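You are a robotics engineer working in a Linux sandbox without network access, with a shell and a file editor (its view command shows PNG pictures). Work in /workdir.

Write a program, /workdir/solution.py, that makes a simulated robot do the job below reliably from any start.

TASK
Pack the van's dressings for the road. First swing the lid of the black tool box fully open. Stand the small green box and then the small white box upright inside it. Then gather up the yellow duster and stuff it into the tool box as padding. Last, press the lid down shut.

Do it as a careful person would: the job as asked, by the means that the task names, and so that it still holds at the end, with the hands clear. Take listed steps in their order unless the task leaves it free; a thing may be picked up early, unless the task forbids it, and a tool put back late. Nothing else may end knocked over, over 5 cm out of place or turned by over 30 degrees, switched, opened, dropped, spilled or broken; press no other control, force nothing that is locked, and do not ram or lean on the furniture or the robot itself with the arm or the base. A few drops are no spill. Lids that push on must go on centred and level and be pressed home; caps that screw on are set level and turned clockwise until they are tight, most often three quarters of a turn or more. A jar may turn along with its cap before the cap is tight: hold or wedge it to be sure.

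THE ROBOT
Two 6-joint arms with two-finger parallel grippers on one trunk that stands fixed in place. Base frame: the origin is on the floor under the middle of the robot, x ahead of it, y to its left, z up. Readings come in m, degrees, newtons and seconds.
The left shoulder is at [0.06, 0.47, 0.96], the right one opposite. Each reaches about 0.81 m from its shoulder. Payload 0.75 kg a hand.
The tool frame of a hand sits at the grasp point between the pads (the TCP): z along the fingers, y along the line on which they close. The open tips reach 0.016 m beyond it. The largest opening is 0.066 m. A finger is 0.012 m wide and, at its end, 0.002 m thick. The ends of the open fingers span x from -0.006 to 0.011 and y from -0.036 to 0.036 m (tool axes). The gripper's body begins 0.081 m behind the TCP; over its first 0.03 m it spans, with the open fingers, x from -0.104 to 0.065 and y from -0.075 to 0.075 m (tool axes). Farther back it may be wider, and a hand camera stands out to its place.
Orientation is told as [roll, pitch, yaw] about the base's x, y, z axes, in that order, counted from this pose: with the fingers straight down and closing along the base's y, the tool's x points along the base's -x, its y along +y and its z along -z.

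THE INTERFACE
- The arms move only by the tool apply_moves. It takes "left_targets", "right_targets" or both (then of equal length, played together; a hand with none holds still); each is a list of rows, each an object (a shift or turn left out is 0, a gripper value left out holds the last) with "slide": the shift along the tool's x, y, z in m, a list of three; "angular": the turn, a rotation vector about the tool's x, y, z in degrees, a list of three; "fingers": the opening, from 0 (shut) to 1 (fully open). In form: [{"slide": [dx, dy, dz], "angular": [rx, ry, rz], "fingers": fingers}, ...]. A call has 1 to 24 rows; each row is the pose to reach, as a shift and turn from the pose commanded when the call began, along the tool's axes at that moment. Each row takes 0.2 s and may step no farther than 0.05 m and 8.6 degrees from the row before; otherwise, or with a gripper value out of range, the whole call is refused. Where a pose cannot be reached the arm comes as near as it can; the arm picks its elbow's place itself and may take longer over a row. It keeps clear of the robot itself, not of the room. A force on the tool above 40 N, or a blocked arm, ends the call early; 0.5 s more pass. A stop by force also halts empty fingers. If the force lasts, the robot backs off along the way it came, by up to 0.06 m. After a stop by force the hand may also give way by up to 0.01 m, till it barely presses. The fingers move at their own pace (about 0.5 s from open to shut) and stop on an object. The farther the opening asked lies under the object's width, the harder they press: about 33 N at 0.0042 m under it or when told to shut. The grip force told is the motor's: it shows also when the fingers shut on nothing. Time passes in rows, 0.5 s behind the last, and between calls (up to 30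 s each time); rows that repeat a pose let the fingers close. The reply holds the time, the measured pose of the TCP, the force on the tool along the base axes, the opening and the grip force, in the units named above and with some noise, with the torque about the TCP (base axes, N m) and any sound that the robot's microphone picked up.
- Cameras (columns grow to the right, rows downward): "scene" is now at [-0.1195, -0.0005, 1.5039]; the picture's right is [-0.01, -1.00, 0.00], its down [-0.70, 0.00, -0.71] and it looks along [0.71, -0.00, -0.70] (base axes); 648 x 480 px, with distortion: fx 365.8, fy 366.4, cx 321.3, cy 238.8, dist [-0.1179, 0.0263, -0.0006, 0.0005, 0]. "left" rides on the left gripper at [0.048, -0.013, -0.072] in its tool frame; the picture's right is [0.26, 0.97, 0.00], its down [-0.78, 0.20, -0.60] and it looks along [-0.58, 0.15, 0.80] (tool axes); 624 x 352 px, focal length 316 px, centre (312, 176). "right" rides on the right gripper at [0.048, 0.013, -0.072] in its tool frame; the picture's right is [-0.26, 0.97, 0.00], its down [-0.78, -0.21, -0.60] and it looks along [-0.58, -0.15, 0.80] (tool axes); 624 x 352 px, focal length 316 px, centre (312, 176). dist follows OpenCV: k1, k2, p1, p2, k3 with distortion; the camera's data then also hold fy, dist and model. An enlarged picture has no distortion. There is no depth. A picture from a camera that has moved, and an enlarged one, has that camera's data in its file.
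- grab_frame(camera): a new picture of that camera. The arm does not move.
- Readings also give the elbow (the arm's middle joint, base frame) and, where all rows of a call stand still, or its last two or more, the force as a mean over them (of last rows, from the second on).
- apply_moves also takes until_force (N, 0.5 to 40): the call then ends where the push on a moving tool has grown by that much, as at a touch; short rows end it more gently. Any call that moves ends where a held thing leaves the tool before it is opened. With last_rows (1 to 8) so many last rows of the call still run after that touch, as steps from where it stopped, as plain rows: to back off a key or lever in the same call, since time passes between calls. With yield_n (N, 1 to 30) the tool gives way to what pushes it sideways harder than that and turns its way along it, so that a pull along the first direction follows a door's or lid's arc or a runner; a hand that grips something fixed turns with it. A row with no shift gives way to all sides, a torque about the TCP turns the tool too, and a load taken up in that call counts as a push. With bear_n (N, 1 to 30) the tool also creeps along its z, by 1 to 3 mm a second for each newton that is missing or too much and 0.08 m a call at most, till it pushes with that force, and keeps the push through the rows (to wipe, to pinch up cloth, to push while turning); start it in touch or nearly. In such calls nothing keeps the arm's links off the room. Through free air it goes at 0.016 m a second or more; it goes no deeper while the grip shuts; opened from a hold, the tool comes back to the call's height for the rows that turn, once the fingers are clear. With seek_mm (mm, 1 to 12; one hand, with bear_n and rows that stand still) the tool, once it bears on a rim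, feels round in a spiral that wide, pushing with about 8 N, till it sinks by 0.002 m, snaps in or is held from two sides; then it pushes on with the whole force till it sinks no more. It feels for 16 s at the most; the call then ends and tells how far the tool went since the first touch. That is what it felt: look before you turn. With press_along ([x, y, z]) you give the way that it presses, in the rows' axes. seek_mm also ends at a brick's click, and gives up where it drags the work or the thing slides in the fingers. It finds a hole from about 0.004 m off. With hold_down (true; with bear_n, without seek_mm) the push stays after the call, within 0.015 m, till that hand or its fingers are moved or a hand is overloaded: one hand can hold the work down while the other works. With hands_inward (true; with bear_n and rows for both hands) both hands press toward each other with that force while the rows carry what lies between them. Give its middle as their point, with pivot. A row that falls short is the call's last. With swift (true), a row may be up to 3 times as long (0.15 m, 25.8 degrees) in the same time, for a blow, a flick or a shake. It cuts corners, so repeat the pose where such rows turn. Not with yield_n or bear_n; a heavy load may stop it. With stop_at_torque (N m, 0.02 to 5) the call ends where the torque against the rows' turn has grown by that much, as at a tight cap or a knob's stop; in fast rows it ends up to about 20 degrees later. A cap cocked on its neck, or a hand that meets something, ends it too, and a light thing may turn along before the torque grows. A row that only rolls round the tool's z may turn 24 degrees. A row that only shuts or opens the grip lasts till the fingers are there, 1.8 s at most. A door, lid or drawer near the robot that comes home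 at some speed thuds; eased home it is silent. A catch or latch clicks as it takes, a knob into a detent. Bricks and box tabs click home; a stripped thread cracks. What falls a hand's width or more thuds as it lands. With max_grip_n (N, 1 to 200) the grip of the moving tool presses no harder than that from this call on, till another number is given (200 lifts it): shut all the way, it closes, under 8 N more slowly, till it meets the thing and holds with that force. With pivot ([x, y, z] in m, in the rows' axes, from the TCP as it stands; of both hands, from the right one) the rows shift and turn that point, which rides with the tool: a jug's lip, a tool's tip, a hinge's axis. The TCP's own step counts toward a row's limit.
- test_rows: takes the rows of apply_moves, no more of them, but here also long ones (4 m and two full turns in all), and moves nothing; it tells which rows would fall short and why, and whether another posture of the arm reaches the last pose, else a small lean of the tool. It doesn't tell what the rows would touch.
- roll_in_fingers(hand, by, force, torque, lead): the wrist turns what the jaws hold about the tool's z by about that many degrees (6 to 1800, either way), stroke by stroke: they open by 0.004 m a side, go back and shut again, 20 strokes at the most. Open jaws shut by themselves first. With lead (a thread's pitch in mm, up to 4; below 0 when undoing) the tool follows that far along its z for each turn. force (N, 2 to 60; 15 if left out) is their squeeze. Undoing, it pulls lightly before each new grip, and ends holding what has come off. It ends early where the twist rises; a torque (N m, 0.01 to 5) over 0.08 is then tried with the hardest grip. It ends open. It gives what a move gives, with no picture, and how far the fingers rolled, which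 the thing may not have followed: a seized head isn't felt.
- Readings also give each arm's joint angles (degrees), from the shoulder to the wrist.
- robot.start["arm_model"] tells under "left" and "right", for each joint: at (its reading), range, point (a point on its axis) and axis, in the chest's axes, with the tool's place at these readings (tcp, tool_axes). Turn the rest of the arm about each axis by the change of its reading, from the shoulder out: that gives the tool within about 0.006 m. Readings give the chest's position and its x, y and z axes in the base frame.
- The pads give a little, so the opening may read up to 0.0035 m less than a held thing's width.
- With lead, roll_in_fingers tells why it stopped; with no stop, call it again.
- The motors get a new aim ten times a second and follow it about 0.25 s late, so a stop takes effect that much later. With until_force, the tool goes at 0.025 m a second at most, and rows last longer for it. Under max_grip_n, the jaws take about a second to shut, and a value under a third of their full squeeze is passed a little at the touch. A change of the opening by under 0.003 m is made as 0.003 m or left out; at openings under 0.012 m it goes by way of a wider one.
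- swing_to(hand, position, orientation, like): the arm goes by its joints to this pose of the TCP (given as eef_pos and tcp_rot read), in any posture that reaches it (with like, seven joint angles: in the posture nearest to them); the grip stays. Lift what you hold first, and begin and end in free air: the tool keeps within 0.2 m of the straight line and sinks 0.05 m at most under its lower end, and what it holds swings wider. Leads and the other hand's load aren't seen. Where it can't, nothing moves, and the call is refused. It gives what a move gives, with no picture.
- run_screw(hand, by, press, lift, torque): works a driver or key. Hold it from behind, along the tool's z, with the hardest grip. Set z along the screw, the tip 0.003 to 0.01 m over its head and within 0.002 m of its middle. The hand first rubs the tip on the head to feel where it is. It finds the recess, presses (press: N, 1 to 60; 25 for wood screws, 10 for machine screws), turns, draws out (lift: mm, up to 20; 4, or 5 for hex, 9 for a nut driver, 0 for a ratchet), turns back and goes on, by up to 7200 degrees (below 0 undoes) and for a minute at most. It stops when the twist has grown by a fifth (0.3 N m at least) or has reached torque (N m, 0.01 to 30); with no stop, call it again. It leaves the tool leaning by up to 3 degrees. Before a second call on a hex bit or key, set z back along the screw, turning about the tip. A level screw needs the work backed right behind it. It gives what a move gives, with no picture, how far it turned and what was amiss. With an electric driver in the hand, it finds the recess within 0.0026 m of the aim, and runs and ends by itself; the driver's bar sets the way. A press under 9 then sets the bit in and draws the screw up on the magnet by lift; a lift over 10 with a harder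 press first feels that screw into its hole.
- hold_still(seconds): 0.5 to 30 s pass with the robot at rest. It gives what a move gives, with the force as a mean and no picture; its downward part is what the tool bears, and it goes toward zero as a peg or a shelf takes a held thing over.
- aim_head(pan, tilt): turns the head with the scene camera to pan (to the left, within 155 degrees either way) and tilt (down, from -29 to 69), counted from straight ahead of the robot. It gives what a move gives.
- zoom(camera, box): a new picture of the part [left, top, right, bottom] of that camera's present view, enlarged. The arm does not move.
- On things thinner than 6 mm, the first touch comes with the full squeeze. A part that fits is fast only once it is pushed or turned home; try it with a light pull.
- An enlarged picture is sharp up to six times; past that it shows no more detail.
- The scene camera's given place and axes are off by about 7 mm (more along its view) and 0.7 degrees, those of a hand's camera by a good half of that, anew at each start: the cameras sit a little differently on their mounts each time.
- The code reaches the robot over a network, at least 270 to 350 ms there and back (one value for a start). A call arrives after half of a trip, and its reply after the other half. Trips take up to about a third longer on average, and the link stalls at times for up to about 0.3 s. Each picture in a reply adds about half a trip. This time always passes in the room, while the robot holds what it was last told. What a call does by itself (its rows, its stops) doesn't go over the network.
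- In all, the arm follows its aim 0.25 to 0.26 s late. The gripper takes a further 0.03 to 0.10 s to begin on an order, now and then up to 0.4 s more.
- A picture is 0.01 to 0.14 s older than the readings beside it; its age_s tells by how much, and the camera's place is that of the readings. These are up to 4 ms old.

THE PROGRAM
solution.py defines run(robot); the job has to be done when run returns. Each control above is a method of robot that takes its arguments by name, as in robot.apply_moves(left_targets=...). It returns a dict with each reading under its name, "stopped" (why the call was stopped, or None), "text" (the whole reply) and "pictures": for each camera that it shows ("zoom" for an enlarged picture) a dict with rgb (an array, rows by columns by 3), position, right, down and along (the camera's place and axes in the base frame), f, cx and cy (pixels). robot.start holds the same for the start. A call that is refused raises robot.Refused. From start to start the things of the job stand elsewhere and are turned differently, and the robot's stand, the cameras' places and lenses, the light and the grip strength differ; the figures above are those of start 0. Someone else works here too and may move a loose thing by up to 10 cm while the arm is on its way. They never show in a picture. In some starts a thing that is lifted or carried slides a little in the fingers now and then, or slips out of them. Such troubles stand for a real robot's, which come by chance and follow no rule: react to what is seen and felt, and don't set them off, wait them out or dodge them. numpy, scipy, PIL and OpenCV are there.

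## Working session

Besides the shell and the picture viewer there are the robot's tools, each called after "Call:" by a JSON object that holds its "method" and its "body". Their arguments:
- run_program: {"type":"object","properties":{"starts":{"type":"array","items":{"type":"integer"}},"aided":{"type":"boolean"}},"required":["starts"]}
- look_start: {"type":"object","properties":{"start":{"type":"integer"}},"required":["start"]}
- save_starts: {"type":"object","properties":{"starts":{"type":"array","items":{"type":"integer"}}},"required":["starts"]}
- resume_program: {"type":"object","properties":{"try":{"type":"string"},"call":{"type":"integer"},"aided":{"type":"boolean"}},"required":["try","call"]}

Start 0 reads:
t: 0.0
left_eef_pos: [0.3002, 0.4705, 1.1571]
left_tcp_rot: [-0.1, 0.5, 0.0]
left_wrist_force: [0.7, -0.6, 0.4]
left_moment: [0.03, 0.03, -0.02]
left_grip_width: 0.066
left_finger_force: 0.0
left_joint angles: [-0.2, -19.2, 0.0, 91.0, 0.1, 108.8, -0.2]
left_elbow: [0.0171, 0.4697, 1.2633]
right_eef_pos: [0.3004, -0.4703, 1.1579]
right_tcp_rot: [-0.1, 0.3, 0.1]
right_wrist_force: [-0.3, -0.6, -0.1]
right_moment: [-0.02, 0.05, 0.0]
right_grip_width: 0.066
right_finger_force: 0.0
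right_joint angles: [0.0, -19.3, 0.0, 90.8, -0.1, 108.8, -0.1]
right_elbow: [0.017, -0.47, 1.263]
chest position: [-0.0, 0.0001, 0.96]
chest axes: [[1.0, 0.0, 0.0], [0.0, 1.0, 0.0], [0.0, 0.0, 1.0]]
head pan, tilt: [-0.3, 44.6]
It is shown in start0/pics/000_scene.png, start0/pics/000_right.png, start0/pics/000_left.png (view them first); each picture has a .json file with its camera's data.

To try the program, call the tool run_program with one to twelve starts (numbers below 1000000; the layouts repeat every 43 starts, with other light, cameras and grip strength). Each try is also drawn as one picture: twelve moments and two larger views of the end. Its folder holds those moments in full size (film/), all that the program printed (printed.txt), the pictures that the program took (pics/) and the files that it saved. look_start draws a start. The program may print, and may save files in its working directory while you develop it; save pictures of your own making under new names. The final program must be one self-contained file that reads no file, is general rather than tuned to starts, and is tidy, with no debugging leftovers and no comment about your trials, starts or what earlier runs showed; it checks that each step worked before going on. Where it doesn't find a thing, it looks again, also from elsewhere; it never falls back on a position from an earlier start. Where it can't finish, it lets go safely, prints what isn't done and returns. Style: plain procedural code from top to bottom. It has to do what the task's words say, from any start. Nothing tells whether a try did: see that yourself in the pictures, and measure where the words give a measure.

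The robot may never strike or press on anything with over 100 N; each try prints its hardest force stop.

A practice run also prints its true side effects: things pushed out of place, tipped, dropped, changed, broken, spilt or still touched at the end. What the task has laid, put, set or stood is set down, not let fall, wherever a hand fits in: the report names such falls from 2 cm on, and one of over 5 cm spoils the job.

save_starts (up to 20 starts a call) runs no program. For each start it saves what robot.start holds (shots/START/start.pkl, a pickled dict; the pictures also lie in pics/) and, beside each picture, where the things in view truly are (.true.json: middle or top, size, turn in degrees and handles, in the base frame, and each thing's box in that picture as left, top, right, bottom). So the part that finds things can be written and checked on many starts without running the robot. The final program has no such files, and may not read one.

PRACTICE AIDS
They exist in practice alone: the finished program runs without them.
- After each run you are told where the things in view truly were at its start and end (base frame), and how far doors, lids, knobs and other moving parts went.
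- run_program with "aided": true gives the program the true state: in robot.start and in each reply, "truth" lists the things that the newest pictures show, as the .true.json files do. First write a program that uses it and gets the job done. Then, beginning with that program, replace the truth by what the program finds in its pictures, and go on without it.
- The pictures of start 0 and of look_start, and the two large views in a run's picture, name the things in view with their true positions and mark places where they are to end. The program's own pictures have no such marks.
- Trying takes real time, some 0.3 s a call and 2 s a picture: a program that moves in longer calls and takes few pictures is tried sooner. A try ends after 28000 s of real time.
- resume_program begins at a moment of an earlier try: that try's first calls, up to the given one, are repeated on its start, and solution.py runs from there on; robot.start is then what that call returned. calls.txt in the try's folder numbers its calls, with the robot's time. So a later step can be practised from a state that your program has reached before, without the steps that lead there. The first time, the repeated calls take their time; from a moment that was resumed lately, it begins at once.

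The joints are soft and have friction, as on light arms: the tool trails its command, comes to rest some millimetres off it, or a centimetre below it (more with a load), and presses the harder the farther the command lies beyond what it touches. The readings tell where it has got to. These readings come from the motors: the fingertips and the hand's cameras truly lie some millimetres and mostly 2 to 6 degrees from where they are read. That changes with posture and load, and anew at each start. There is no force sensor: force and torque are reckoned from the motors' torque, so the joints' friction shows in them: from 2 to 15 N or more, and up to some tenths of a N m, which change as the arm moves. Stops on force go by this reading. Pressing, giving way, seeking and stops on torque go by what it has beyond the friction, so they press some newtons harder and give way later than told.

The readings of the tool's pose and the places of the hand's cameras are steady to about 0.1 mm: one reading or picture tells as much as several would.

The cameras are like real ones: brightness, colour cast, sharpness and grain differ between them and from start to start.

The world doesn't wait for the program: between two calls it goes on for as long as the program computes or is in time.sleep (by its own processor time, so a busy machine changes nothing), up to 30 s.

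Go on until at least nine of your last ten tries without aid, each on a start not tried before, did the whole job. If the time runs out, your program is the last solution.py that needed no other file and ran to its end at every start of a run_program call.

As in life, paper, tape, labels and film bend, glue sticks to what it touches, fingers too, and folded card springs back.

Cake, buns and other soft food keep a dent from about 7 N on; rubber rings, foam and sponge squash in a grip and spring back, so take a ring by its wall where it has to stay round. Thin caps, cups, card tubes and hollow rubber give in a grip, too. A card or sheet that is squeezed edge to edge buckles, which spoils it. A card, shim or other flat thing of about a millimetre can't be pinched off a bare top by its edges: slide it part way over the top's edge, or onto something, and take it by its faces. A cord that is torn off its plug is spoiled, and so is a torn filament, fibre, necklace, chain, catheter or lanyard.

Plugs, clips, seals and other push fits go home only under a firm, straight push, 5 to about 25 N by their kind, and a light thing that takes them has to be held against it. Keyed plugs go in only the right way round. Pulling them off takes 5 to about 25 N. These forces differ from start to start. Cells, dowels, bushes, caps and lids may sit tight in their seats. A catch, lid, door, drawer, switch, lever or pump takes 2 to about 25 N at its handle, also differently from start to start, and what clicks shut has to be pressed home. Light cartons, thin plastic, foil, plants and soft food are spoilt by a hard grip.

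```bash
cd /workdir; ls -laR . | head -50; cat start0/pics/*.json; nproc; free -g; python3 -c "import cv2, scipy, numpy; print(cv2.__version__, scipy.__version__, numpy.__version__)"
```

```text
.:
total 16
drwxr-xr-x  4 agent agent 4096 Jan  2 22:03 .
drwxr-xr-x 22 root  root  4096 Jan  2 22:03 ..
drwxr-xr-x  2 agent agent 4096 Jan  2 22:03 pics
drwxr-xr-x  3 agent agent 4096 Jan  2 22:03 start0

./pics:
total 8
drwxr-xr-x 2 agent agent 4096 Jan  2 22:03 .
drwxr-xr-x 4 agent agent 4096 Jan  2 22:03 ..

./start0:
total 12
drwxr-xr-x 3 agent agent 4096 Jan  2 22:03 .
drwxr-xr-x 4 agent agent 4096 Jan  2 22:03 ..
drwxr-xr-x 2 agent agent 4096 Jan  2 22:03 pics

./start0/pics:
total 1108
drwxr-xr-x 2 agent agent   4096 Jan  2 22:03 .
drwxr-xr-x 3 agent agent   4096 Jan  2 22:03 ..
-rw-r--r-- 1 agent agent    197 Jan  1  1970 000_left.json
-rw-r--r-- 1 agent agent 307929 Jan  1  1970 000_left.png
-rw-r--r-- 1 agent agent    201 Jan  1  1970 000_right.json
-rw-r--r-- 1 agent agent 292221 Jan  1  1970 000_right.png
-rw-r--r-- 1 agent agent    277 Jan  1  1970 000_scene.json
-rw-r--r-- 1 agent agent 505111 Jan  1  1970 000_scene.png
{"position": [0.2533, 0.4572, 1.231], "right": [-0.2551, 0.9669, 0.0017], "down": [0.7817, 0.2052, 0.5891], "along": [0.5692, 0.1517, -0.8081], "f": 315.9, "cx": 312.0, "cy": 176.0, "age_s": 0.025}{"position": [0.2537, -0.4578, 1.2294], "right": [0.2544, 0.9672, -0.0022], "down": [0.7796, -0.2037, 0.5922], "along": [0.5724, -0.1524, -0.8058], "f": 315.9, "cx": 312.0, "cy": 176.0, "age_s": 0.027}{"position": [-0.1195, -0.0005, 1.5039], "right": [-0.0061, -1.0, 0.0], "down": [-0.7019, 0.0043, -0.7122], "along": [0.7122, -0.0043, -0.7019], "f": 365.8, "cx": 321.3, "cy": 238.8, "fy": 366.4, "dist": [-0.1179, 0.0263, -0.0006, 0.0005, 0], "model": "radial",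 "age_s": 0.023}2
               total        used        free      shared  buff/cache   available
Mem:               3           0           3           0           0           3
Swap:              0           0           0
4.12.0 1.16.1 2.3.5
```

View /workdir/start0/pics/000_scene.png

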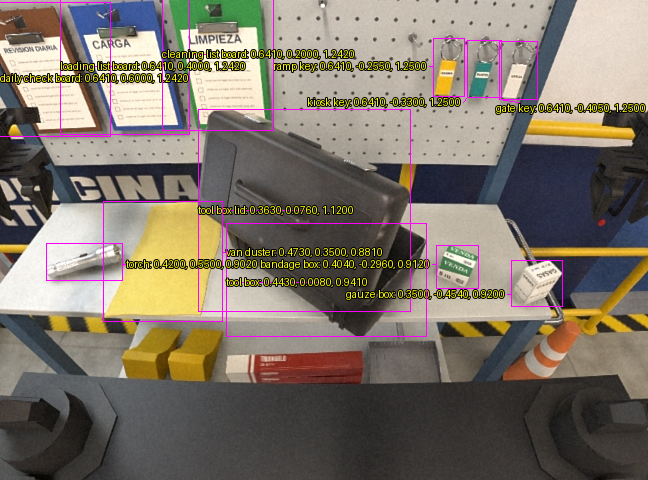

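View /workdir/start0/pics/000_right.png

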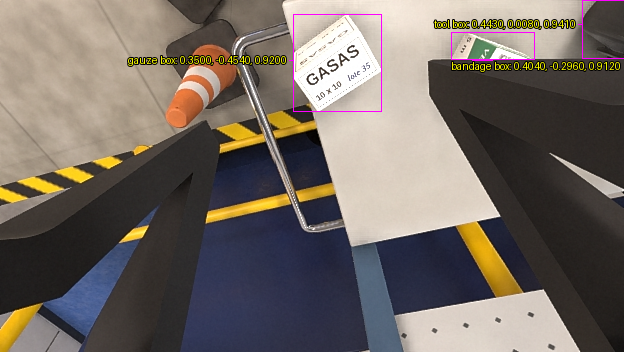

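View /workdir/start0/pics/000_left.png

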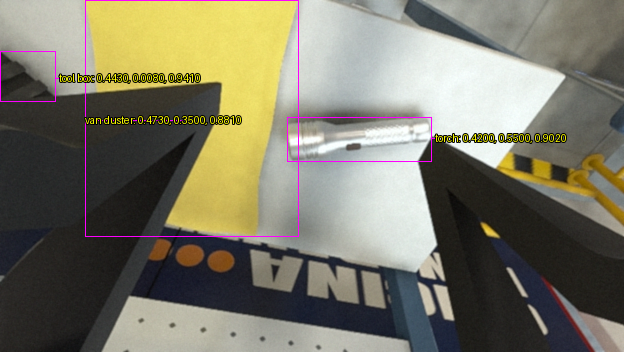

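Call:
{"method": "save_starts", "body": {"starts": [0,1,2,3,4,5,6,7,8,9,10,11,12,13,14,15,16,17,18,19]}}

```text
shots/0: start.pkl, pics/000_scene.true.json, pics/000_right.true.json, pics/000_left.true.json
shots/1: start.pkl, pics/000_scene.true.json, pics/000_right.true.json, pics/000_left.true.json
shots/2: start.pkl, pics/000_scene.true.json, pics/000_right.true.json, pics/000_left.true.json
shots/3: start.pkl, pics/000_scene.true.json, pics/000_right.true.json, pics/000_left.true.json
shots/4: start.pkl, pics/000_scene.true.json, pics/000_right.true.json, pics/000_left.true.json
shots/5: start.pkl, pics/000_scene.true.json, pics/000_right.true.json, pics/000_left.true.json
shots/6: start.pkl, pics/000_scene.true.json, pics/000_right.true.json, pics/000_left.true.json
shots/7: start.pkl, pics/000_scene.true.json, pics/000_right.true.json, pics/000_left.true.json
shots/8: start.pkl, pics/000_scene.true.json, pics/000_right.true.json, pics/000_left.true.json
shots/9: start.pkl, pics/000_scene.true.json, pics/000_right.true.json, pics/000_left.true.json
shots/10: start.pkl, pics/000_scene.true.json, pics/000_right.true.json, pics/000_left.true.json
shots/11: start.pkl, pics/000_scene.true.json, pics/000_right.true.json, pics/000_left.true.json
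shots/12: start.pkl, pics/000_scene.true.json, pics/000_right.true.json, pics/000_left.true.json
shots/13: start.pkl, pics/000_scene.true.json, pics/000_right.true.json, pics/000_left.true.json
shots/14: start.pkl, pics/000_scene.true.json, pics/000_right.true.json, pics/000_left.true.json
shots/15: start.pkl, pics/000_scene.true.json, pics/000_right.true.json, pics/000_left.true.json
shots/16: start.pkl, pics/000_scene.true.json, pics/000_right.true.json, pics/000_left.true.json
shots/17: start.pkl, pics/000_scene.true.json, pics/000_right.true.json, pics/000_left.true.json
shots/18: start.pkl, pics/000_scene.true.json, pics/000_right.true.json, pics/000_left.true.json
shots/19: start.pkl, pics/000_scene.true.json, pics/000_right.true.json, pics/000_left.true.json
```

Call:
{"method": "look_start", "body": {"start": 1}}

```text
t: 0.0
left_eef_pos: [0.2999, 0.47, 1.1572]
left_tcp_rot: [0.1, 0.6, 0.1]
left_wrist_force: [0.9, 0.0, -0.9]
left_moment: [-0.05, -0.06, 0.0]
left_grip_width: 0.066
left_finger_force: 0.0
left_joint angles: [0.1, -19.3, 0.0, 91.0, -0.1, 108.9, 0.1]
left_elbow: [0.017, 0.4699, 1.2633]
right_eef_pos: [0.3, -0.4696, 1.1578]
right_tcp_rot: [0.1, 0.4, 0.2]
right_wrist_force: [-0.2, 0.3, -0.6]
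right_moment: [-0.06, 0.08, 0.03]
right_grip_width: 0.066
right_finger_force: 0.1
right_joint angles: [0.0, -19.3, 0.0, 90.9, 0.1, 108.8, -0.2]
right_elbow: [0.0171, -0.4699, 1.263]
chest position: [0.0002, -0.0002, 0.9599]
chest axes: [[1.0, 0.0, 0.0], [0.0, 1.0, 0.0], [0.0, 0.0, 1.0]]
head pan, tilt: [7.0, 42.1]
pictures: runs/002_start1/pics/000_scene.png, runs/002_start1/pics/000_right.png, runs/002_start1/pics/000_left.png
```

```bash
cd /workdir; cat shots/0/pics/000_scene.true.json; echo; python3 -c "
import pickle
s=pickle.load(open('shots/0/start.pkl','rb'))
for k,v in s.items():
    if k=='pictures':
        for c,p in v.items(): print(c,{a:(b if a!='rgb' else b.shape) for a,b in p.items()})
    else: print(k,':',v)
"; ls shots/0/pics
```

```text
{"time_s": 0.0, "things": [{"name": "tool box lid", "centre": [0.363, 0.076, 1.12], "handles": [[0.419, 0.029, 1.204]], "moves": "turns", "axis": [-0.65, -0.76, 0.0], "pivot": [0.362, 0.077, 1.004], "now": 68.0, "shut_open": [0.0, 105.0], "box": [198, 109, 410, 311]}, {"name": "bandage box", "centre": [0.404, -0.296, 0.912], "size": [0.066, 0.04, 0.065], "yaw": -122.0, "tilt": 0, "foot_top_z": [0.88, 0.945], "box": [436, 245, 478, 288]}, {"name": "gauze box", "centre": [0.35, -0.454, 0.92], "size": [0.066, 0.04, 0.08], "yaw": 109.0, "tilt": 0, "foot_top_z": [0.88, 0.96], "box": [511, 260, 562, 306]}, {"name": "van duster", "centre": [0.473, 0.35, 0.881], "corners": [[0.296, 0.244, 0.881], [0.654, 0.26, 0.881], [0.643, 0.462, 0.881], [0.284, 0.446, 0.882]], "top_z": 0.882, "own_corners": [[0.284, 0.446, 0.882], [0.296, 0.244, 0.881], [0.654, 0.26, 0.881], [0.643, 0.462, 0.881]], "lies_open": 1.0, "box": [103, 201, 222, 321]}, {"name": "tool box", "centre": [0.443, 0.008, 0.941], "size": [0.4, 0.208, 0.123], "yaw": 50.0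, "tilt": 0, "foot_top_z": [0.88, 1.003], "box": [226, 223, 426, 336]}, {"name": "torch", "centre": [0.42, 0.55, 0.902], "size": [0.167, 0.044, 0.044], "yaw": -70.0, "tilt": 0, "foot_top_z": [0.88, 0.924], "handles": [[0.411, 0.572, 0.898]], "box": [46, 243, 122, 280]}, {"name": "gate key", "centre": [0.641, -0.405, 1.25], "size": [0.047, 0.008, 0.116], "yaw": -90.0, "tilt": 0, "foot_top_z": [1.192, 1.308], "box": [499, 41, 537, 99]}, {"name": "loading list board", "centre": [0.641, 0.4, 1.242], "size": [0.17, 0.01, 0.265], "yaw": -90.0, "tilt": 0, "foot_top_z": [1.109, 1.374], "box": [60, -2, 189, 134]}, {"name": "kiosk key", "centre": [0.641, -0.33, 1.25], "size": [0.047, 0.008, 0.116], "yaw": -90.0, "tilt": 0, "foot_top_z": [1.192, 1.308], "box": [467, 40, 501, 97]}, {"name": "daily check board", "centre": [0.641, 0.6, 1.242], "size": [0.17, 0.01, 0.265], "yaw": -90.0, "tilt": 0, "foot_top_z": [1.109, 1.374], "box": [-14, 2, 110, 136]}, {"name": "ramp key", "centre": [0.641, -0.255, 1.25], "size": [0.047, 0.008, 0.116], "yaw": -90.0, "tilt": 0, "foot_top_z": [1.192, 1.308], "box": [433, 38, 464, 96]}, {"name": "cleaning list board", "centre": [0.641, 0.2, 1.242], "size": [0.17, 0.01, 0.265], "yaw": -90.0, "tilt": 0, "foot_top_z": [1.109, 1.374], "box": [162, -5, 273, 130]}]}
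stopped : None
text : t: 0.0
left_eef_pos: [0.3002, 0.4705, 1.1571]
left_tcp_rot: [-0.1, 0.5, 0.0]
left_wrist_force: [0.7, -0.6, 0.4]
left_moment: [0.03, 0.03, -0.02]
left_grip_width: 0.066
left_finger_force: 0.0
left_joint angles: [-0.2, -19.2, 0.0, 91.0, 0.1, 108.8, -0.2]
left_elbow: [0.0171, 0.4697, 1.2633]
right_eef_pos: [0.3004, -0.4703, 1.1579]
right_tcp_rot: [-0.1, 0.3, 0.1]
right_wrist_force: [-0.3, -0.6, -0.1]
right_moment: [-0.02, 0.05, 0.0]
right_grip_width: 0.066
right_finger_force: 0.0
right_joint angles: [0.0, -19.3, 0.0, 90.8, -0.1, 108.8, -0.1]
right_elbow: [0.017, -0.47, 1.263]
chest position: [-0.0, 0.0001, 0.96]
chest axes: [[1.0, 0.0, 0.0], [0.0, 1.0, 0.0], [0.0, 0.0, 1.0]]
head pan, tilt: [-0.3, 44.6]
t : 0.0
left_eef_pos : [0.3002, 0.4705, 1.1571]
left_tcp_rot : [-0.1, 0.5, 0.0]
left_wrist_force : [0.7, -0.6, 0.4]
left_moment : [0.03, 0.03, -0.02]
left_grip_width : 0.066
left_finger_force : 0.0
left_joint angles : [-0.2, -19.2, 0.0, 91.0, 0.1, 108.8, -0.2]
left_elbow : [0.0171, 0.4697, 1.2633]
right_eef_pos : [0.3004, -0.4703, 1.1579]
right_tcp_rot : [-0.1, 0.3, 0.1]
right_wrist_force : [-0.3, -0.6, -0.1]
right_moment : [-0.02, 0.05, 0.0]
right_grip_width : 0.066
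right_finger_force : 0.0
right_joint angles : [0.0, -19.3, 0.0, 90.8, -0.1, 108.8, -0.1]
right_elbow : [0.017, -0.47, 1.263]
chest position : [-0.0, 0.0001, 0.96]
chest axes : [[1.0, 0.0, 0.0], [0.0, 1.0, 0.0], [0.0, 0.0, 1.0]]
head pan, tilt : [-0.3, 44.6]
scene {'position': array([-1.1950e-01, -5.0000e-04,  1.5039e+00]), 'right': array([-0.0061, -1.    ,  0.    ]), 'down': array([-0.7019,  0.0043, -0.7122]), 'along': array([ 0.7122, -0.0043, -0.7019]), 'f': 365.8, 'cx': 321.3, 'cy': 238.8, 'fy': 366.4, 'dist': array([-0.1179,  0.0263, -0.0006,  0.0005,  0.    ]), 'model': 'radial', 'age_s': 0.023, 'rgb': (480, 648, 3)}
right {'position': array([ 0.2537, -0.4578,  1.2294]), 'right': array([ 0.2544,  0.9672, -0.0022]), 'down': array([ 0.7796, -0.2037,  0.5922]), 'along': array([ 0.5724, -0.1524, -0.8058]), 'f': 315.9, 'cx': 312.0, 'cy': 176.0, 'age_s': 0.027, 'rgb': (352, 624, 3)}
left {'position': array([0.2533, 0.4572, 1.231 ]), 'right': array([-0.2551,  0.9669,  0.0017]), 'down': array([0.7817, 0.2052, 0.5891]), 'along': array([ 0.5692,  0.1517, -0.8081]), 'f': 315.9, 'cx': 312.0, 'cy': 176.0, 'age_s': 0.025, 'rgb': (352, 624, 3)}
arm_model : {'left': {'at': [-0.17, -19.25, 0.0, 91.02, 0.07, 108.81, -0.23], 'range': [[-175.0, 175.0], [-104.0, 70.0], [0.0, 0.0], [2.0, 178.0], [-175.0, 175.0], [-105.0, 126.0], [-175.0, 175.0]], 'point': [[0.06, 0.47, -0.048], [0.06, 0.47, 0.0], [0.06, 0.47, 0.0], [0.0173, 0.4699, 0.3029], [0.2073, 0.4704, 0.3654], [0.3023, 0.4707, 0.3967], [0.3012, 0.4706, 0.292]], 'axis': [[0.0, 0.0, -1.0], [-0.0029, 1.0, 0.0], [0.0, 0.0, 0.0], [-0.0029, 1.0, 0.0], [-0.9498, -0.0028, -0.3129], [-0.0025, 1.0, -0.0011], [0.01, 0.0012, 0.9999]], 'slides': [False, False, False, False, False, False, False], 'tcp': [0.3003, 0.4705, 0.197], 'tool_axes': [[-1.0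, 0.0007, 0.0092], [0.0007, 1.0, -0.0012], [-0.0092, -0.0012, -1.0]]}, 'right': {'at': [0.02, -19.29, 0.0, 90.84, -0.08, 108.8, -0.14], 'range': [[-175.0, 175.0], [-104.0, 70.0], [0.0, 0.0], [2.0, 178.0], [-175.0, 175.0], [-105.0, 126.0], [-175.0, 175.0]], 'point': [[0.06, -0.47, -0.0481], [0.06, -0.47, 0.0], [0.06, -0.47, 0.0], [0.0171, -0.47, 0.3028], [0.2068, -0.4699, 0.3661], [0.3017, -0.4699, 0.3978], [0.301, -0.4701, 0.293]], 'axis': [[0.0, 0.0, 1.0], [-0.0004, 1.0, 0.0], [0.0, 0.0, 0.0], [-0.0004, 1.0, 0.0], [0.9486, 0.0003, 0.3164], [0.0001, 1.0, -0.0014], [-0.0063, -0.0014, -1.0]], 'slides': [False, False, False, False, False, False, False], 'tcp': [0.3005, -0.4702, 0.198], 'tool_axes': [[-1.0, -0.0015, 0.0055], [-0.0015, 1.0, -0.0014], [-0.0055, -0.0014, -1.0]]}}
000_left.json
000_left.png
000_left.true.json
000_right.json
000_right.png
000_right.true.json
000_scene.json
000_scene.png
000_scene.true.json
```

View /workdir/runs/002_start1/pics/000_scene.png

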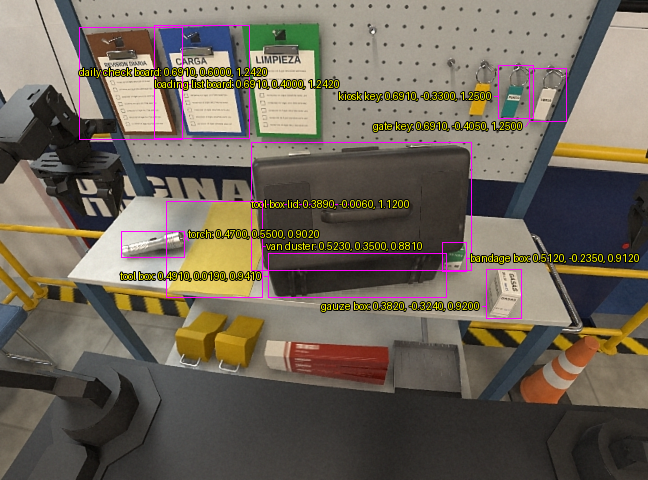

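Call:
{"method": "save_starts", "body": {"starts": [20,21,22,23,24,25,26,27,28,29,30,31,32,33,34,35,36,37,38,39]}}

```text
shots/20: start.pkl, pics/000_scene.true.json, pics/000_right.true.json, pics/000_left.true.json
shots/21: start.pkl, pics/000_scene.true.json, pics/000_right.true.json, pics/000_left.true.json
shots/22: start.pkl, pics/000_scene.true.json, pics/000_right.true.json, pics/000_left.true.json
shots/23: start.pkl, pics/000_scene.true.json, pics/000_right.true.json, pics/000_left.true.json
shots/24: start.pkl, pics/000_scene.true.json, pics/000_right.true.json, pics/000_left.true.json
shots/25: start.pkl, pics/000_scene.true.json, pics/000_right.true.json, pics/000_left.true.json
shots/26: start.pkl, pics/000_scene.true.json, pics/000_right.true.json, pics/000_left.true.json
shots/27: start.pkl, pics/000_scene.true.json, pics/000_right.true.json, pics/000_left.true.json
shots/28: start.pkl, pics/000_scene.true.json, pics/000_right.true.json, pics/000_left.true.json
shots/29: start.pkl, pics/000_scene.true.json, pics/000_right.true.json, pics/000_left.true.json
shots/30: start.pkl, pics/000_scene.true.json, pics/000_right.true.json, pics/000_left.true.json
shots/31: start.pkl, pics/000_scene.true.json, pics/000_right.true.json, pics/000_left.true.json
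shots/32: start.pkl, pics/000_scene.true.json, pics/000_right.true.json, pics/000_left.true.json
shots/33: start.pkl, pics/000_scene.true.json, pics/000_right.true.json, pics/000_left.true.json
shots/34: start.pkl, pics/000_scene.true.json, pics/000_right.true.json, pics/000_left.true.json
shots/35: start.pkl, pics/000_scene.true.json, pics/000_right.true.json, pics/000_left.true.json
shots/36: start.pkl, pics/000_scene.true.json, pics/000_right.true.json, pics/000_left.true.json
shots/37: start.pkl, pics/000_scene.true.json, pics/000_right.true.json, pics/000_left.true.json
shots/38: start.pkl, pics/000_scene.true.json, pics/000_right.true.json, pics/000_left.true.json
shots/39: start.pkl, pics/000_scene.true.json, pics/000_right.true.json, pics/000_left.true.json
```

Call:
{"method": "save_starts", "body": {"starts": [40,41,42,43,44,45,46,47,48,49,50,51,52,53,54,55,56,57,58,59]}}

```text
shots/40: start.pkl, pics/000_scene.true.json, pics/000_right.true.json, pics/000_left.true.json
shots/41: start.pkl, pics/000_scene.true.json, pics/000_right.true.json, pics/000_left.true.json
shots/42: start.pkl, pics/000_scene.true.json, pics/000_right.true.json, pics/000_left.true.json
shots/43: start.pkl, pics/000_scene.true.json, pics/000_right.true.json, pics/000_left.true.json
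shots/44: start.pkl, pics/000_scene.true.json, pics/000_right.true.json, pics/000_left.true.json
shots/45: start.pkl, pics/000_scene.true.json, pics/000_right.true.json, pics/000_left.true.json
shots/46: start.pkl, pics/000_scene.true.json, pics/000_right.true.json, pics/000_left.true.json
shots/47: start.pkl, pics/000_scene.true.json, pics/000_right.true.json, pics/000_left.true.json
shots/48: start.pkl, pics/000_scene.true.json, pics/000_right.true.json, pics/000_left.true.json
shots/49: start.pkl, pics/000_scene.true.json, pics/000_right.true.json, pics/000_left.true.json
shots/50: start.pkl, pics/000_scene.true.json, pics/000_right.true.json, pics/000_left.true.json
shots/51: start.pkl, pics/000_scene.true.json, pics/000_right.true.json, pics/000_left.true.json
shots/52: start.pkl, pics/000_scene.true.json, pics/000_right.true.json, pics/000_left.true.json
shots/53: start.pkl, pics/000_scene.true.json, pics/000_right.true.json, pics/000_left.true.json
shots/54: start.pkl, pics/000_scene.true.json, pics/000_right.true.json, pics/000_left.true.json
shots/55: start.pkl, pics/000_scene.true.json, pics/000_right.true.json, pics/000_left.true.json
shots/56: start.pkl, pics/000_scene.true.json, pics/000_right.true.json, pics/000_left.true.json
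shots/57: start.pkl, pics/000_scene.true.json, pics/000_right.true.json, pics/000_left.true.json
shots/58: start.pkl, pics/000_scene.true.json, pics/000_right.true.json, pics/000_left.true.json
shots/59: start.pkl, pics/000_scene.true.json, pics/000_right.true.json, pics/000_left.true.json
```

```bash
cd /workdir; mkdir -p dev; cat > dev/summ.py <<'E'
import json,pickle,numpy as np,sys
for i in range(60):
    T={}
    for c in ['left','right','scene']:
        for t in json.load(open(f'shots/{i}/pics/000_{c}.true.json'))['things']: T[t['name']]=t
    s=pickle.load(open(f'shots/{i}/start.pkl','rb'))
    l=T['tool box lid'];b=T['tool box']
    g=T.get('bandage box',{});w=T.get('gauze box',{});d=T.get('van duster',{});to=T.get('torch',{})
    print(i,'box',b['centre'],b['yaw'],'lid',l['now'],l['shut_open'],'piv',l['pivot'],'G',g.get('centre'),g.get('yaw'),'W',w.get('centre'),w.get('yaw'),'D',d.get('centre'),'T',to.get('centre'),'wall',T['cleaning list board']['centre'][:2], s['head pan, tilt'])
E
python3 dev/summ.py
```

```text
0 box [0.443, 0.008, 0.941] 50.0 lid 68.0 [0.0, 105.0] piv [0.362, 0.077, 1.004] G [0.404, -0.296, 0.912] -122.0 W [0.35, -0.454, 0.92] 109.0 D [0.473, 0.35, 0.881] T [0.42, 0.55, 0.902] wall [0.641, 0.2] [-0.3, 44.6]Traceback (most recent call last):
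  File "/workdir/dev/summ.py", line 9, in <module>
    print(i,'box',b['centre'],b['yaw'],'lid',l['now'],l['shut_open'],'piv',l['pivot'],'G',g.get('centre'),g.get('yaw'),'W',w.get('centre'),w.get('yaw'),'D',d.get('centre'),'T',to.get('centre'),'wall',T['cleaning list board']['centre'][:2], s['head pan, tilt'])
                                                                                                                                                                                                        ~^^^^^^^^^^^^^^^^^^^^^^^
KeyError: 'cleaning list board'
```

```bash
cd /workdir; sed -i "s/T\['cleaning list board'\]\['centre'\]\[:2\]/[t['centre'][:2] for n,t in T.items() if 'key' in n or 'board' in n][:1]/" dev/summ.py; python3 dev/summ.py; cat > dev/sheet.py <<'E'
import sys,cv2,numpy as np
out=sys.argv[1];cols=int(sys.argv[2]);sc=float(sys.argv[3]);fs=sys.argv[4:]
ims=[]
for f in fs:
    im=cv2.imread(f); im=cv2.resize(im,None,fx=sc,fy=sc,interpolation=cv2.INTER_AREA if sc<1 else cv2.INTER_CUBIC)
    cv2.putText(im,f[-30:],(3,12),0,0.4,(0,0,255),1)
    ims.append(im)
H=max(i.shape[0] for i in ims);W=max(i.shape[1] for i in ims)
rows=(len(ims)+cols-1)//cols
S=np.zeros((rows*H,cols*W,3),np.uint8)
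for k,im in enumerate(ims): S[k//cols*H:k//cols*H+im.shape[0],k%cols*W:k%cols*W+im.shape[1]]=im
cv2.imwrite(out,S)
E
python3 dev/sheet.py dev/s1.jpg 4 0.75 shots/{0,1,2,3,4,5,6,7,8,9,10,11}/pics/000_scene.png
```

```text
0 box [0.443, 0.008, 0.941] 50.0 lid 68.0 [0.0, 105.0] piv [0.362, 0.077, 1.004] G [0.404, -0.296, 0.912] -122.0 W [0.35, -0.454, 0.92] 109.0 D [0.473, 0.35, 0.881] T [0.42, 0.55, 0.902] wall [[0.641, -0.405]] [-0.3, 44.6]
1 box [0.491, 0.019, 0.941] 104.0 lid 68.0 [0.0, 105.0] piv [0.388, -0.006, 1.004] G [0.512, -0.235, 0.912] 176.0 W [0.382, -0.324, 0.92] 174.0 D [0.523, 0.35, 0.881] T [0.47, 0.55, 0.902] wall [[0.691, -0.405]] [7.0, 42.1]
2 box [0.465, 0.041, 0.941] 96.0 lid 68.0 [0.0, 105.0] piv [0.36, 0.029, 1.004] G [0.345, -0.209, 0.912] -14.0 W [0.435, -0.362, 0.92] -110.0 D [0.473, 0.4, 0.881] T [0.42, 0.6, 0.902] wall [[0.641, 0.45]] [5.0, 41.9]
3 box [0.473, -0.038, 0.941] 90.0 lid 68.0 [0.0, 105.0] piv [0.367, -0.038, 1.004] G [0.273, -0.255, 0.912] 90.0 W [0.3, -0.401, 0.92] 17.0 D [0.423, 0.35, 0.881] T [0.37, 0.55, 0.902] wall [[0.591, -0.405]] [-1.6, 39.7]
4 box [0.439, 0.048, 0.941] 55.0 lid 68.0 [0.0, 105.0] piv [0.352, 0.108, 1.004] G [0.33, -0.278, 0.912] -96.0 W [0.39, -0.357, 0.92] -174.0 D [0.473, 0.4, 0.881] T [0.42, 0.6, 0.902] wall [[0.641, 0.45]] [7.3, 40.3]
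5 box [0.449, 0.059, 0.941] 88.0 lid 68.0 [0.0, 105.0] piv [0.343, 0.063, 1.004] G [0.43, -0.209, 0.912] 154.0 W [0.455, -0.408, 0.92] 110.0 D [0.473, 0.4, 0.881] T [0.42, 0.6, 0.902] wall [[0.641, 0.45]] [0.2, 37.0]
6 box [0.391, 0.04, 0.941] -177.0 lid 68.0 [0.0, 105.0] piv [0.397, -0.066, 1.004] G [0.348, -0.142, 0.912] 53.0 W [0.405, -0.308, 0.92] 141.0 D [0.423, 0.45, 0.881] T [0.37, 0.65, 0.902] wall [[0.591, 0.5]] [9.2, 41.6]
7 box [0.4, -0.04, 0.941] -90.0 lid 68.0 [0.0, 105.0] piv [0.506, -0.04, 1.004] G [0.339, -0.289, 0.912] 141.0 W [0.411, -0.398, 0.92] 153.0 D [0.473, 0.3, 0.881] T [0.42, 0.5, 0.902] wall [[0.641, -0.455]] [6.3, 45.5]
8 box [0.521, 0.071, 0.941] 78.0 lid 68.0 [0.0, 105.0] piv [0.417, 0.092, 1.004] G [0.494, -0.302, 0.912] 175.0 W [0.402, -0.267, 0.92] -50.0 D [0.523, 0.4, 0.881] T [0.47, 0.6, 0.902] wall [[0.691, 0.45]] [7.7, 34.8]
9 box [0.443, 0.042, 0.941] 89.0 lid 68.0 [0.0, 105.0] piv [0.337, 0.043, 1.004] G [0.383, -0.354, 0.912] 176.0 W [0.397, -0.222, 0.92] -93.0 D [0.473, 0.4, 0.881] T [0.42, 0.6, 0.902] wall [[0.641, 0.45]] [8.7, 39.3]
10 box [0.396, 0.09, 0.941] 78.0 lid 68.0 [0.0, 105.0] piv [0.292, 0.113, 1.004] G [0.341, -0.212, 0.912] 7.0 W [0.383, -0.288, 0.92] -63.0 D [0.473, 0.45, 0.881] T [0.42, 0.65, 0.902] wall [[0.641, 0.5]] [8.2, 40.4]
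11 box [0.387, 0.065, 0.941] -93.0 lid 68.0 [0.0, 105.0] piv [0.493, 0.059, 1.004] G [0.352, -0.186, 0.912] 8.0 W [0.261, -0.35, 0.92] -15.0 D [0.373, 0.4, 0.881] T [0.32, 0.6, 0.902] wall [[0.541, 0.45]] [5.2, 41.8]
12 box [0.4, 0.06, 0.941] -90.0 lid 68.0 [0.0, 105.0] piv [0.506, 0.06, 1.004] G [0.324, -0.291, 0.912] 2.0 W [0.496, -0.361, 0.92] 112.0 D [0.473, 0.4, 0.881] T [0.42, 0.6, 0.902] wall [[0.641, 0.45]] [4.1, 34.8]
13 box [0.469, 0.003, 0.941] 107.0 lid 68.0 [0.0, 105.0] piv [0.367, -0.027, 1.004] G [0.488, -0.347, 0.912] 84.0 W [0.381, -0.455, 0.92] 134.0 D [0.523, 0.35, 0.881] T [0.47, 0.55, 0.902] wall [[0.691, -0.405]] [-3.4, 41.9]
14 box [0.43, 0.045, 0.941] 92.0 lid 68.0 [0.0, 105.0] piv [0.324, 0.041, 1.004] G [0.318, -0.285, 0.912] -95.0 W [0.444, -0.364, 0.92] 60.0 D [0.473, 0.4, 0.881] T [0.42, 0.6, 0.902] wall [[0.641, 0.45]] [6.2, 42.4]
15 box [0.456, 0.017, 0.941] 111.0 lid 67.6 [0.0, 105.0] piv [0.357, -0.021, 1.004] G [0.3, -0.323, 0.912] -157.0 W [0.275, -0.429, 0.92] 70.0 D [0.423, 0.35, 0.881] T [0.37, 0.55, 0.902] wall [[0.591, -0.405]] [-3.9, 42.8]
16 box [0.444, 0.072, 0.941] -89.0 lid 68.0 [0.0, 105.0] piv [0.55, 0.073, 1.004] G [0.345, -0.216, 0.912] -15.0 W [0.492, -0.383, 0.92] 100.0 D [0.473, 0.4, 0.881] T [0.42, 0.6, 0.902] wall [[0.641, 0.45]] [3.6, 39.0]
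17 box [0.475, 0.017, 0.941] 92.0 lid 68.0 [0.0, 105.0] piv [0.369, 0.013, 1.004] G [0.427, -0.275, 0.912] -129.0 W [0.449, -0.381, 0.92] 161.0 D [0.523, 0.35, 0.881] T [0.47, 0.55, 0.902] wall [[0.691, -0.405]] [0.2, 37.4]
18 box [0.364, 0.086, 0.941] -91.0 lid 68.0 [0.0, 105.0] piv [0.47, 0.085, 1.004] G [0.293, -0.213, 0.912] -116.0 W [0.432, -0.408, 0.92] 15.0 D [0.423, 0.4, 0.881] T [0.37, 0.6, 0.902] wall [[0.591, 0.45]] [2.7, 36.9]
19 box [0.35, 0.06, 0.941] -90.0 lid 68.0 [0.0, 105.0] piv [0.456, 0.06, 1.004] G [0.38, -0.278, 0.912] -121.0 W [0.278, -0.309, 0.92] 27.0 D [0.423, 0.4, 0.881] T [0.37, 0.6, 0.902] wall [[0.591, 0.45]] [7.9, 37.1]
20 box [0.38, 0.125, 0.941] -83.0 lid 68.0 [0.0, 105.0] piv [0.485, 0.137, 1.004] G [0.365, -0.141, 0.912] -59.0 W [0.397, -0.342, 0.92] -30.0 D [0.423, 0.45, 0.881] T [0.37, 0.65, 0.902] wall [[0.591, 0.5]] [7.4, 43.5]
21 box [0.444, 0.083, 0.941] 88.0 lid 68.0 [0.0, 105.0] piv [0.338, 0.087, 1.004] G [0.375, -0.224, 0.912] -125.0 W [0.503, -0.235, 0.92] 107.0 D [0.523, 0.4, 0.881] T [0.47, 0.6, 0.902] wall [[0.691, 0.45]] [7.5, 38.9]
22 box [0.449, 0.043, 0.941] 179.0 lid 68.0 [0.0, 105.0] piv [0.447, -0.063, 1.004] G [0.445, -0.318, 0.912] -154.0 W [0.402, -0.398, 0.92] 92.0 D [0.473, 0.35, 0.881] T [0.42, 0.55, 0.902] wall [[0.641, -0.405]] [1.0, 38.5]
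23 box [0.478, 0.12, 0.941] -90.0 lid 68.0 [0.0, 105.0] piv [0.584, 0.121, 1.004] G [0.478, -0.139, 0.912] 14.0 W [0.503, -0.294, 0.92] -45.0 D [0.523, 0.45, 0.881] T [0.47, 0.65, 0.902] wall [[0.691, 0.5]] [8.9, 38.9]
24 box [0.417, 0.065, 0.941] 77.0 lid 68.0 [0.0, 105.0] piv [0.314, 0.089, 1.004] G [0.38, -0.198, 0.912] 7.0 W [0.382, -0.296, 0.92] -108.0 D [0.423, 0.4, 0.881] T [0.37, 0.6, 0.902] wall [[0.591, 0.45]] [12.0, 44.5]
25 box [0.4, 0.049, 0.941] 148.0 lid 67.1 [0.0, 105.0] piv [0.343, -0.041, 1.004] G [0.275, -0.355, 0.912] -162.0 W [0.438, -0.296, 0.92] -27.0 D [0.423, 0.4, 0.881] T [0.37, 0.6, 0.902] wall [[0.591, 0.45]] [9.1, 41.4]
26 box [0.438, 0.021, 0.941] 0.0 lid 68.0 [0.0, 105.0] piv [0.437, 0.127, 1.004] G [0.424, -0.432, 0.912] 17.0 W [0.421, -0.323, 0.92] 175.0 D [0.473, 0.3, 0.881] T [0.42, 0.5, 0.902] wall [[0.641, -0.455]] [-7.3, 38.3]
27 box [0.493, 0.063, 0.941] 75.0 lid 68.0 [0.0, 105.0] piv [0.391, 0.091, 1.004] G [0.503, -0.315, 0.912] -170.0 W [0.374, -0.381, 0.92] -42.0 D [0.523, 0.4, 0.881] T [0.47, 0.6, 0.902] wall [[0.691, 0.45]] [1.0, 36.9]
28 box [0.35, 0.11, 0.941] -90.0 lid 68.0 [0.0, 105.0] piv [0.456, 0.11, 1.004] G [0.402, -0.142, 0.912] -166.0 W [0.367, -0.267, 0.92] -97.0 D [0.423, 0.45, 0.881] T [0.37, 0.65, 0.902] wall [[0.591, 0.5]] [7.6, 42.6]
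29 box [0.45, 0.06, 0.941] -90.0 lid 68.0 [0.0, 105.0] piv [0.556, 0.06, 1.004] G [0.434, -0.241, 0.912] 128.0 W [0.512, -0.335, 0.92] 96.0 D [0.523, 0.4, 0.881] T [0.47, 0.6, 0.902] wall [[0.691, 0.45]] [7.8, 39.3]
30 box [0.385, 0.033, 0.941] -94.0 lid 68.0 [0.0, 105.0] piv [0.491, 0.025, 1.004] G [0.247, -0.248, 0.912] -14.0 W [0.317, -0.344, 0.92] -27.0 D [0.373, 0.4, 0.881] T [0.32, 0.6, 0.902] wall [[0.541, 0.45]] [5.7, 45.3]
31 box [0.397, -0.028, 0.941] 127.0 lid 68.0 [0.0, 105.0] piv [0.313, -0.092, 1.004] G [0.382, -0.386, 0.912] -172.0 W [0.379, -0.454, 0.92] -15.0 D [0.423, 0.35, 0.881] T [0.37, 0.55, 0.902] wall [[0.591, -0.405]] [-3.3, 41.5]
32 box [0.421, 0.046, 0.941] -95.0 lid 68.0 [0.0, 105.0] piv [0.527, 0.037, 1.004] G [0.466, -0.235, 0.912] -22.0 W [0.332, -0.346, 0.92] 123.0 D [0.473, 0.4, 0.881] T [0.42, 0.6, 0.902] wall [[0.641, 0.45]] [6.2, 38.7]
33 box [0.496, 0.077, 0.941] -9.0 lid 68.0 [0.0, 105.0] piv [0.513, 0.182, 1.004] G [0.5, -0.172, 0.912] 11.0 W [0.422, -0.256, 0.92] -46.0 D [0.523, 0.45, 0.881] T [0.47, 0.65, 0.902] wall [[0.691, 0.5]] [16.1, 41.0]
34 box [0.492, 0.042, 0.941] 86.0 lid 68.0 [0.0, 105.0] piv [0.386, 0.05, 1.004] G [0.567, -0.227, 0.912] 10.0 W [0.416, -0.35, 0.92] -94.0 D [0.573, 0.4, 0.881] T [0.52, 0.6, 0.902] wall [] [0.8, 46.8]
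35 box [0.507, 0.025, 0.941] 172.0 lid 68.0 [0.0, 105.0] piv [0.492, -0.08, 1.004] G [0.394, -0.209, 0.912] 61.0 W [0.48, -0.24, 0.92] 35.0 D [0.523, 0.4, 0.881] T [0.47, 0.6, 0.902] wall [[0.691, 0.45]] [4.8, 40.9]
36 box [0.365, -0.054, 0.941] -179.0 lid 68.0 [0.0, 105.0] piv [0.367, -0.16, 1.004] G [0.272, -0.34, 0.912] 82.0 W [0.343, -0.308, 0.92] -81.0 D [0.373, 0.4, 0.881] T [0.32, 0.6, 0.902] wall [[0.541, 0.45]] [7.1, 48.1]
37 box [0.411, 0.064, 0.941] -103.0 lid 68.0 [0.0, 105.0] piv [0.514, 0.04, 1.004] G [0.374, -0.267, 0.912] -71.0 W [0.359, -0.382, 0.92] -107.0 D [0.473, 0.4, 0.881] T [0.42, 0.6, 0.902] wall [[0.641, 0.45]] [1.5, 37.6]
38 box [0.412, 0.105, 0.941] -96.0 lid 68.0 [0.0, 105.0] piv [0.517, 0.094, 1.004] G [0.381, -0.193, 0.912] -178.0 W [0.397, -0.329, 0.92] 172.0 D [0.473, 0.45, 0.881] T [0.42, 0.65, 0.902] wall [[0.641, 0.5]] [6.8, 35.0]
39 box [0.477, 0.036, 0.941] 81.0 lid 68.0 [0.0, 105.0] piv [0.372, 0.053, 1.004] G [0.431, -0.264, 0.912] -156.0 W [0.356, -0.369, 0.92] -132.0 D [0.473, 0.4, 0.881] T [0.42, 0.6, 0.902] wall [[0.641, 0.45]] [2.0, 39.9]
40 box [0.483, 0.096, 0.941] 92.0 lid 68.0 [0.0, 105.0] piv [0.377, 0.092, 1.004] G [0.324, -0.232, 0.912] 106.0 W [0.432, -0.203, 0.92] -38.0 D [0.473, 0.45, 0.881] T [0.42, 0.65, 0.902] wall [[0.641, 0.5]] [14.5, 36.1]
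41 box [0.458, 0.017, 0.941] -179.0 lid 68.0 [0.0, 105.0] piv [0.46, -0.089, 1.004] G [0.424, -0.259, 0.912] 84.0 W [0.384, -0.364, 0.92] 0.0 D [0.473, 0.4, 0.881] T [0.42, 0.6, 0.902] wall [[0.641, 0.45]] [4.2, 38.8]
42 box [0.409, 0.07, 0.941] -90.0 lid 68.0 [0.0, 105.0] piv [0.515, 0.07, 1.004] G [0.283, -0.256, 0.912] -102.0 W [0.387, -0.307, 0.92] -63.0 D [0.423, 0.45, 0.881] T [0.37, 0.65, 0.902] wall [[0.591, 0.5]] [11.1, 40.7]
43 box [0.443, 0.008, 0.941] 50.0 lid 68.0 [0.0, 105.0] piv [0.362, 0.077, 1.004] G [0.404, -0.296, 0.912] -122.0 W [0.35, -0.454, 0.92] 109.0 D [0.473, 0.35, 0.881] T [0.42, 0.55, 0.902] wall [[0.641, -0.405]] [-0.9, 44.2]
44 box [0.491, 0.019, 0.941] 104.0 lid 68.0 [0.0, 105.0] piv [0.388, -0.006, 1.004] G [0.512, -0.235, 0.912] 176.0 W [0.382, -0.324, 0.92] 174.0 D [0.523, 0.35, 0.881] T [0.47, 0.55, 0.902] wall [[0.691, -0.405]] [-5.4, 43.9]
45 box [0.465, 0.041, 0.941] 96.0 lid 68.0 [0.0, 105.0] piv [0.36, 0.029, 1.004] G [0.345, -0.209, 0.912] -14.0 W [0.435, -0.362, 0.92] -110.0 D [0.473, 0.4, 0.881] T [0.42, 0.6, 0.902] wall [[0.641, 0.45]] [7.5, 42.5]
46 box [0.473, -0.038, 0.941] 90.0 lid 68.0 [0.0, 105.0] piv [0.367, -0.038, 1.004] G [0.273, -0.255, 0.912] 90.0 W [0.3, -0.401, 0.92] 17.0 D [0.423, 0.35, 0.881] T [0.37, 0.55, 0.902] wall [[0.591, -0.405]] [-1.5, 42.3]
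47 box [0.439, 0.048, 0.941] 55.0 lid 68.0 [0.0, 105.0] piv [0.352, 0.108, 1.004] G [0.33, -0.278, 0.912] -96.0 W [0.39, -0.357, 0.92] -174.0 D [0.473, 0.4, 0.881] T [0.42, 0.6, 0.902] wall [[0.641, 0.45]] [1.9, 37.6]
48 box [0.449, 0.059, 0.941] 88.0 lid 68.0 [0.0, 105.0] piv [0.343, 0.063, 1.004] G [0.43, -0.209, 0.912] 154.0 W [0.455, -0.408, 0.92] 110.0 D [0.473, 0.4, 0.881] T [0.42, 0.6, 0.902] wall [[0.641, 0.45]] [6.5, 43.5]
49 box [0.391, 0.04, 0.941] -177.0 lid 68.0 [0.0, 105.0] piv [0.397, -0.066, 1.004] G [0.348, -0.142, 0.912] 53.0 W [0.405, -0.308, 0.92] 141.0 D [0.423, 0.45, 0.881] T [0.37, 0.65, 0.902] wall [[0.591, 0.5]] [7.7, 40.8]
50 box [0.4, -0.04, 0.941] -90.0 lid 68.0 [0.0, 105.0] piv [0.506, -0.04, 1.004] G [0.339, -0.289, 0.912] 141.0 W [0.411, -0.398, 0.92] 153.0 D [0.473, 0.3, 0.881] T [0.42, 0.5, 0.902] wall [[0.641, -0.455]] [-1.3, 34.3]
51 box [0.521, 0.071, 0.941] 78.0 lid 68.0 [0.0, 105.0] piv [0.417, 0.092, 1.004] G [0.494, -0.302, 0.912] 175.0 W [0.402, -0.267, 0.92] -50.0 D [0.523, 0.4, 0.881] T [0.47, 0.6, 0.902] wall [[0.691, 0.45]] [11.9, 41.1]
52 box [0.443, 0.042, 0.941] 89.0 lid 68.0 [0.0, 105.0] piv [0.337, 0.043, 1.004] G [0.383, -0.354, 0.912] 176.0 W [0.397, -0.222, 0.92] -93.0 D [0.473, 0.4, 0.881] T [0.42, 0.6, 0.902] wall [[0.641, 0.45]] [5.7, 40.5]
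53 box [0.396, 0.09, 0.941] 78.0 lid 68.0 [0.0, 105.0] piv [0.292, 0.113, 1.004] G [0.341, -0.212, 0.912] 7.0 W [0.383, -0.288, 0.92] -63.0 D [0.473, 0.45, 0.881] T [0.42, 0.65, 0.902] wall [[0.641, 0.5]] [9.2, 45.3]
54 box [0.387, 0.065, 0.941] -93.0 lid 68.0 [0.0, 105.0] piv [0.493, 0.059, 1.004] G [0.352, -0.186, 0.912] 8.0 W [0.261, -0.35, 0.92] -15.0 D [0.373, 0.4, 0.881] T [0.32, 0.6, 0.902] wall [[0.541, 0.45]] [6.6, 37.0]
55 box [0.4, 0.06, 0.941] -90.0 lid 68.0 [0.0, 105.0] piv [0.506, 0.06, 1.004] G [0.324, -0.291, 0.912] 2.0 W [0.496, -0.361, 0.92] 112.0 D [0.473, 0.4, 0.881] T [0.42, 0.6, 0.902] wall [[0.641, 0.45]] [7.7, 38.0]
56 box [0.469, 0.003, 0.941] 107.0 lid 68.0 [0.0, 105.0] piv [0.367, -0.027, 1.004] G [0.488, -0.347, 0.912] 84.0 W [0.381, -0.455, 0.92] 134.0 D [0.523, 0.35, 0.881] T [0.47, 0.55, 0.902] wall [[0.691, -0.405]] [0.2, 31.3]
57 box [0.43, 0.045, 0.941] 92.0 lid 68.0 [0.0, 105.0] piv [0.324, 0.041, 1.004] G [0.318, -0.285, 0.912] -95.0 W [0.444, -0.364, 0.92] 60.0 D [0.473, 0.4, 0.881] T [0.42, 0.6, 0.902] wall [[0.641, 0.45]] [7.8, 42.8]
58 box [0.456, 0.017, 0.941] 111.0 lid 67.6 [0.0, 105.0] piv [0.357, -0.021, 1.004] G [0.3, -0.323, 0.912] -157.0 W [0.275, -0.429, 0.92] 70.0 D [0.423, 0.35, 0.881] T [0.37, 0.55, 0.902] wall [[0.591, -0.405]] [-2.7, 40.1]
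59 box [0.444, 0.072, 0.941] -89.0 lid 68.0 [0.0, 105.0] piv [0.55, 0.073, 1.004] G [0.345, -0.216, 0.912] -15.0 W [0.492, -0.383, 0.92] 100.0 D [0.473, 0.4, 0.881] T [0.42, 0.6, 0.902] wall [[0.641, 0.45]] [5.0, 37.5]
```

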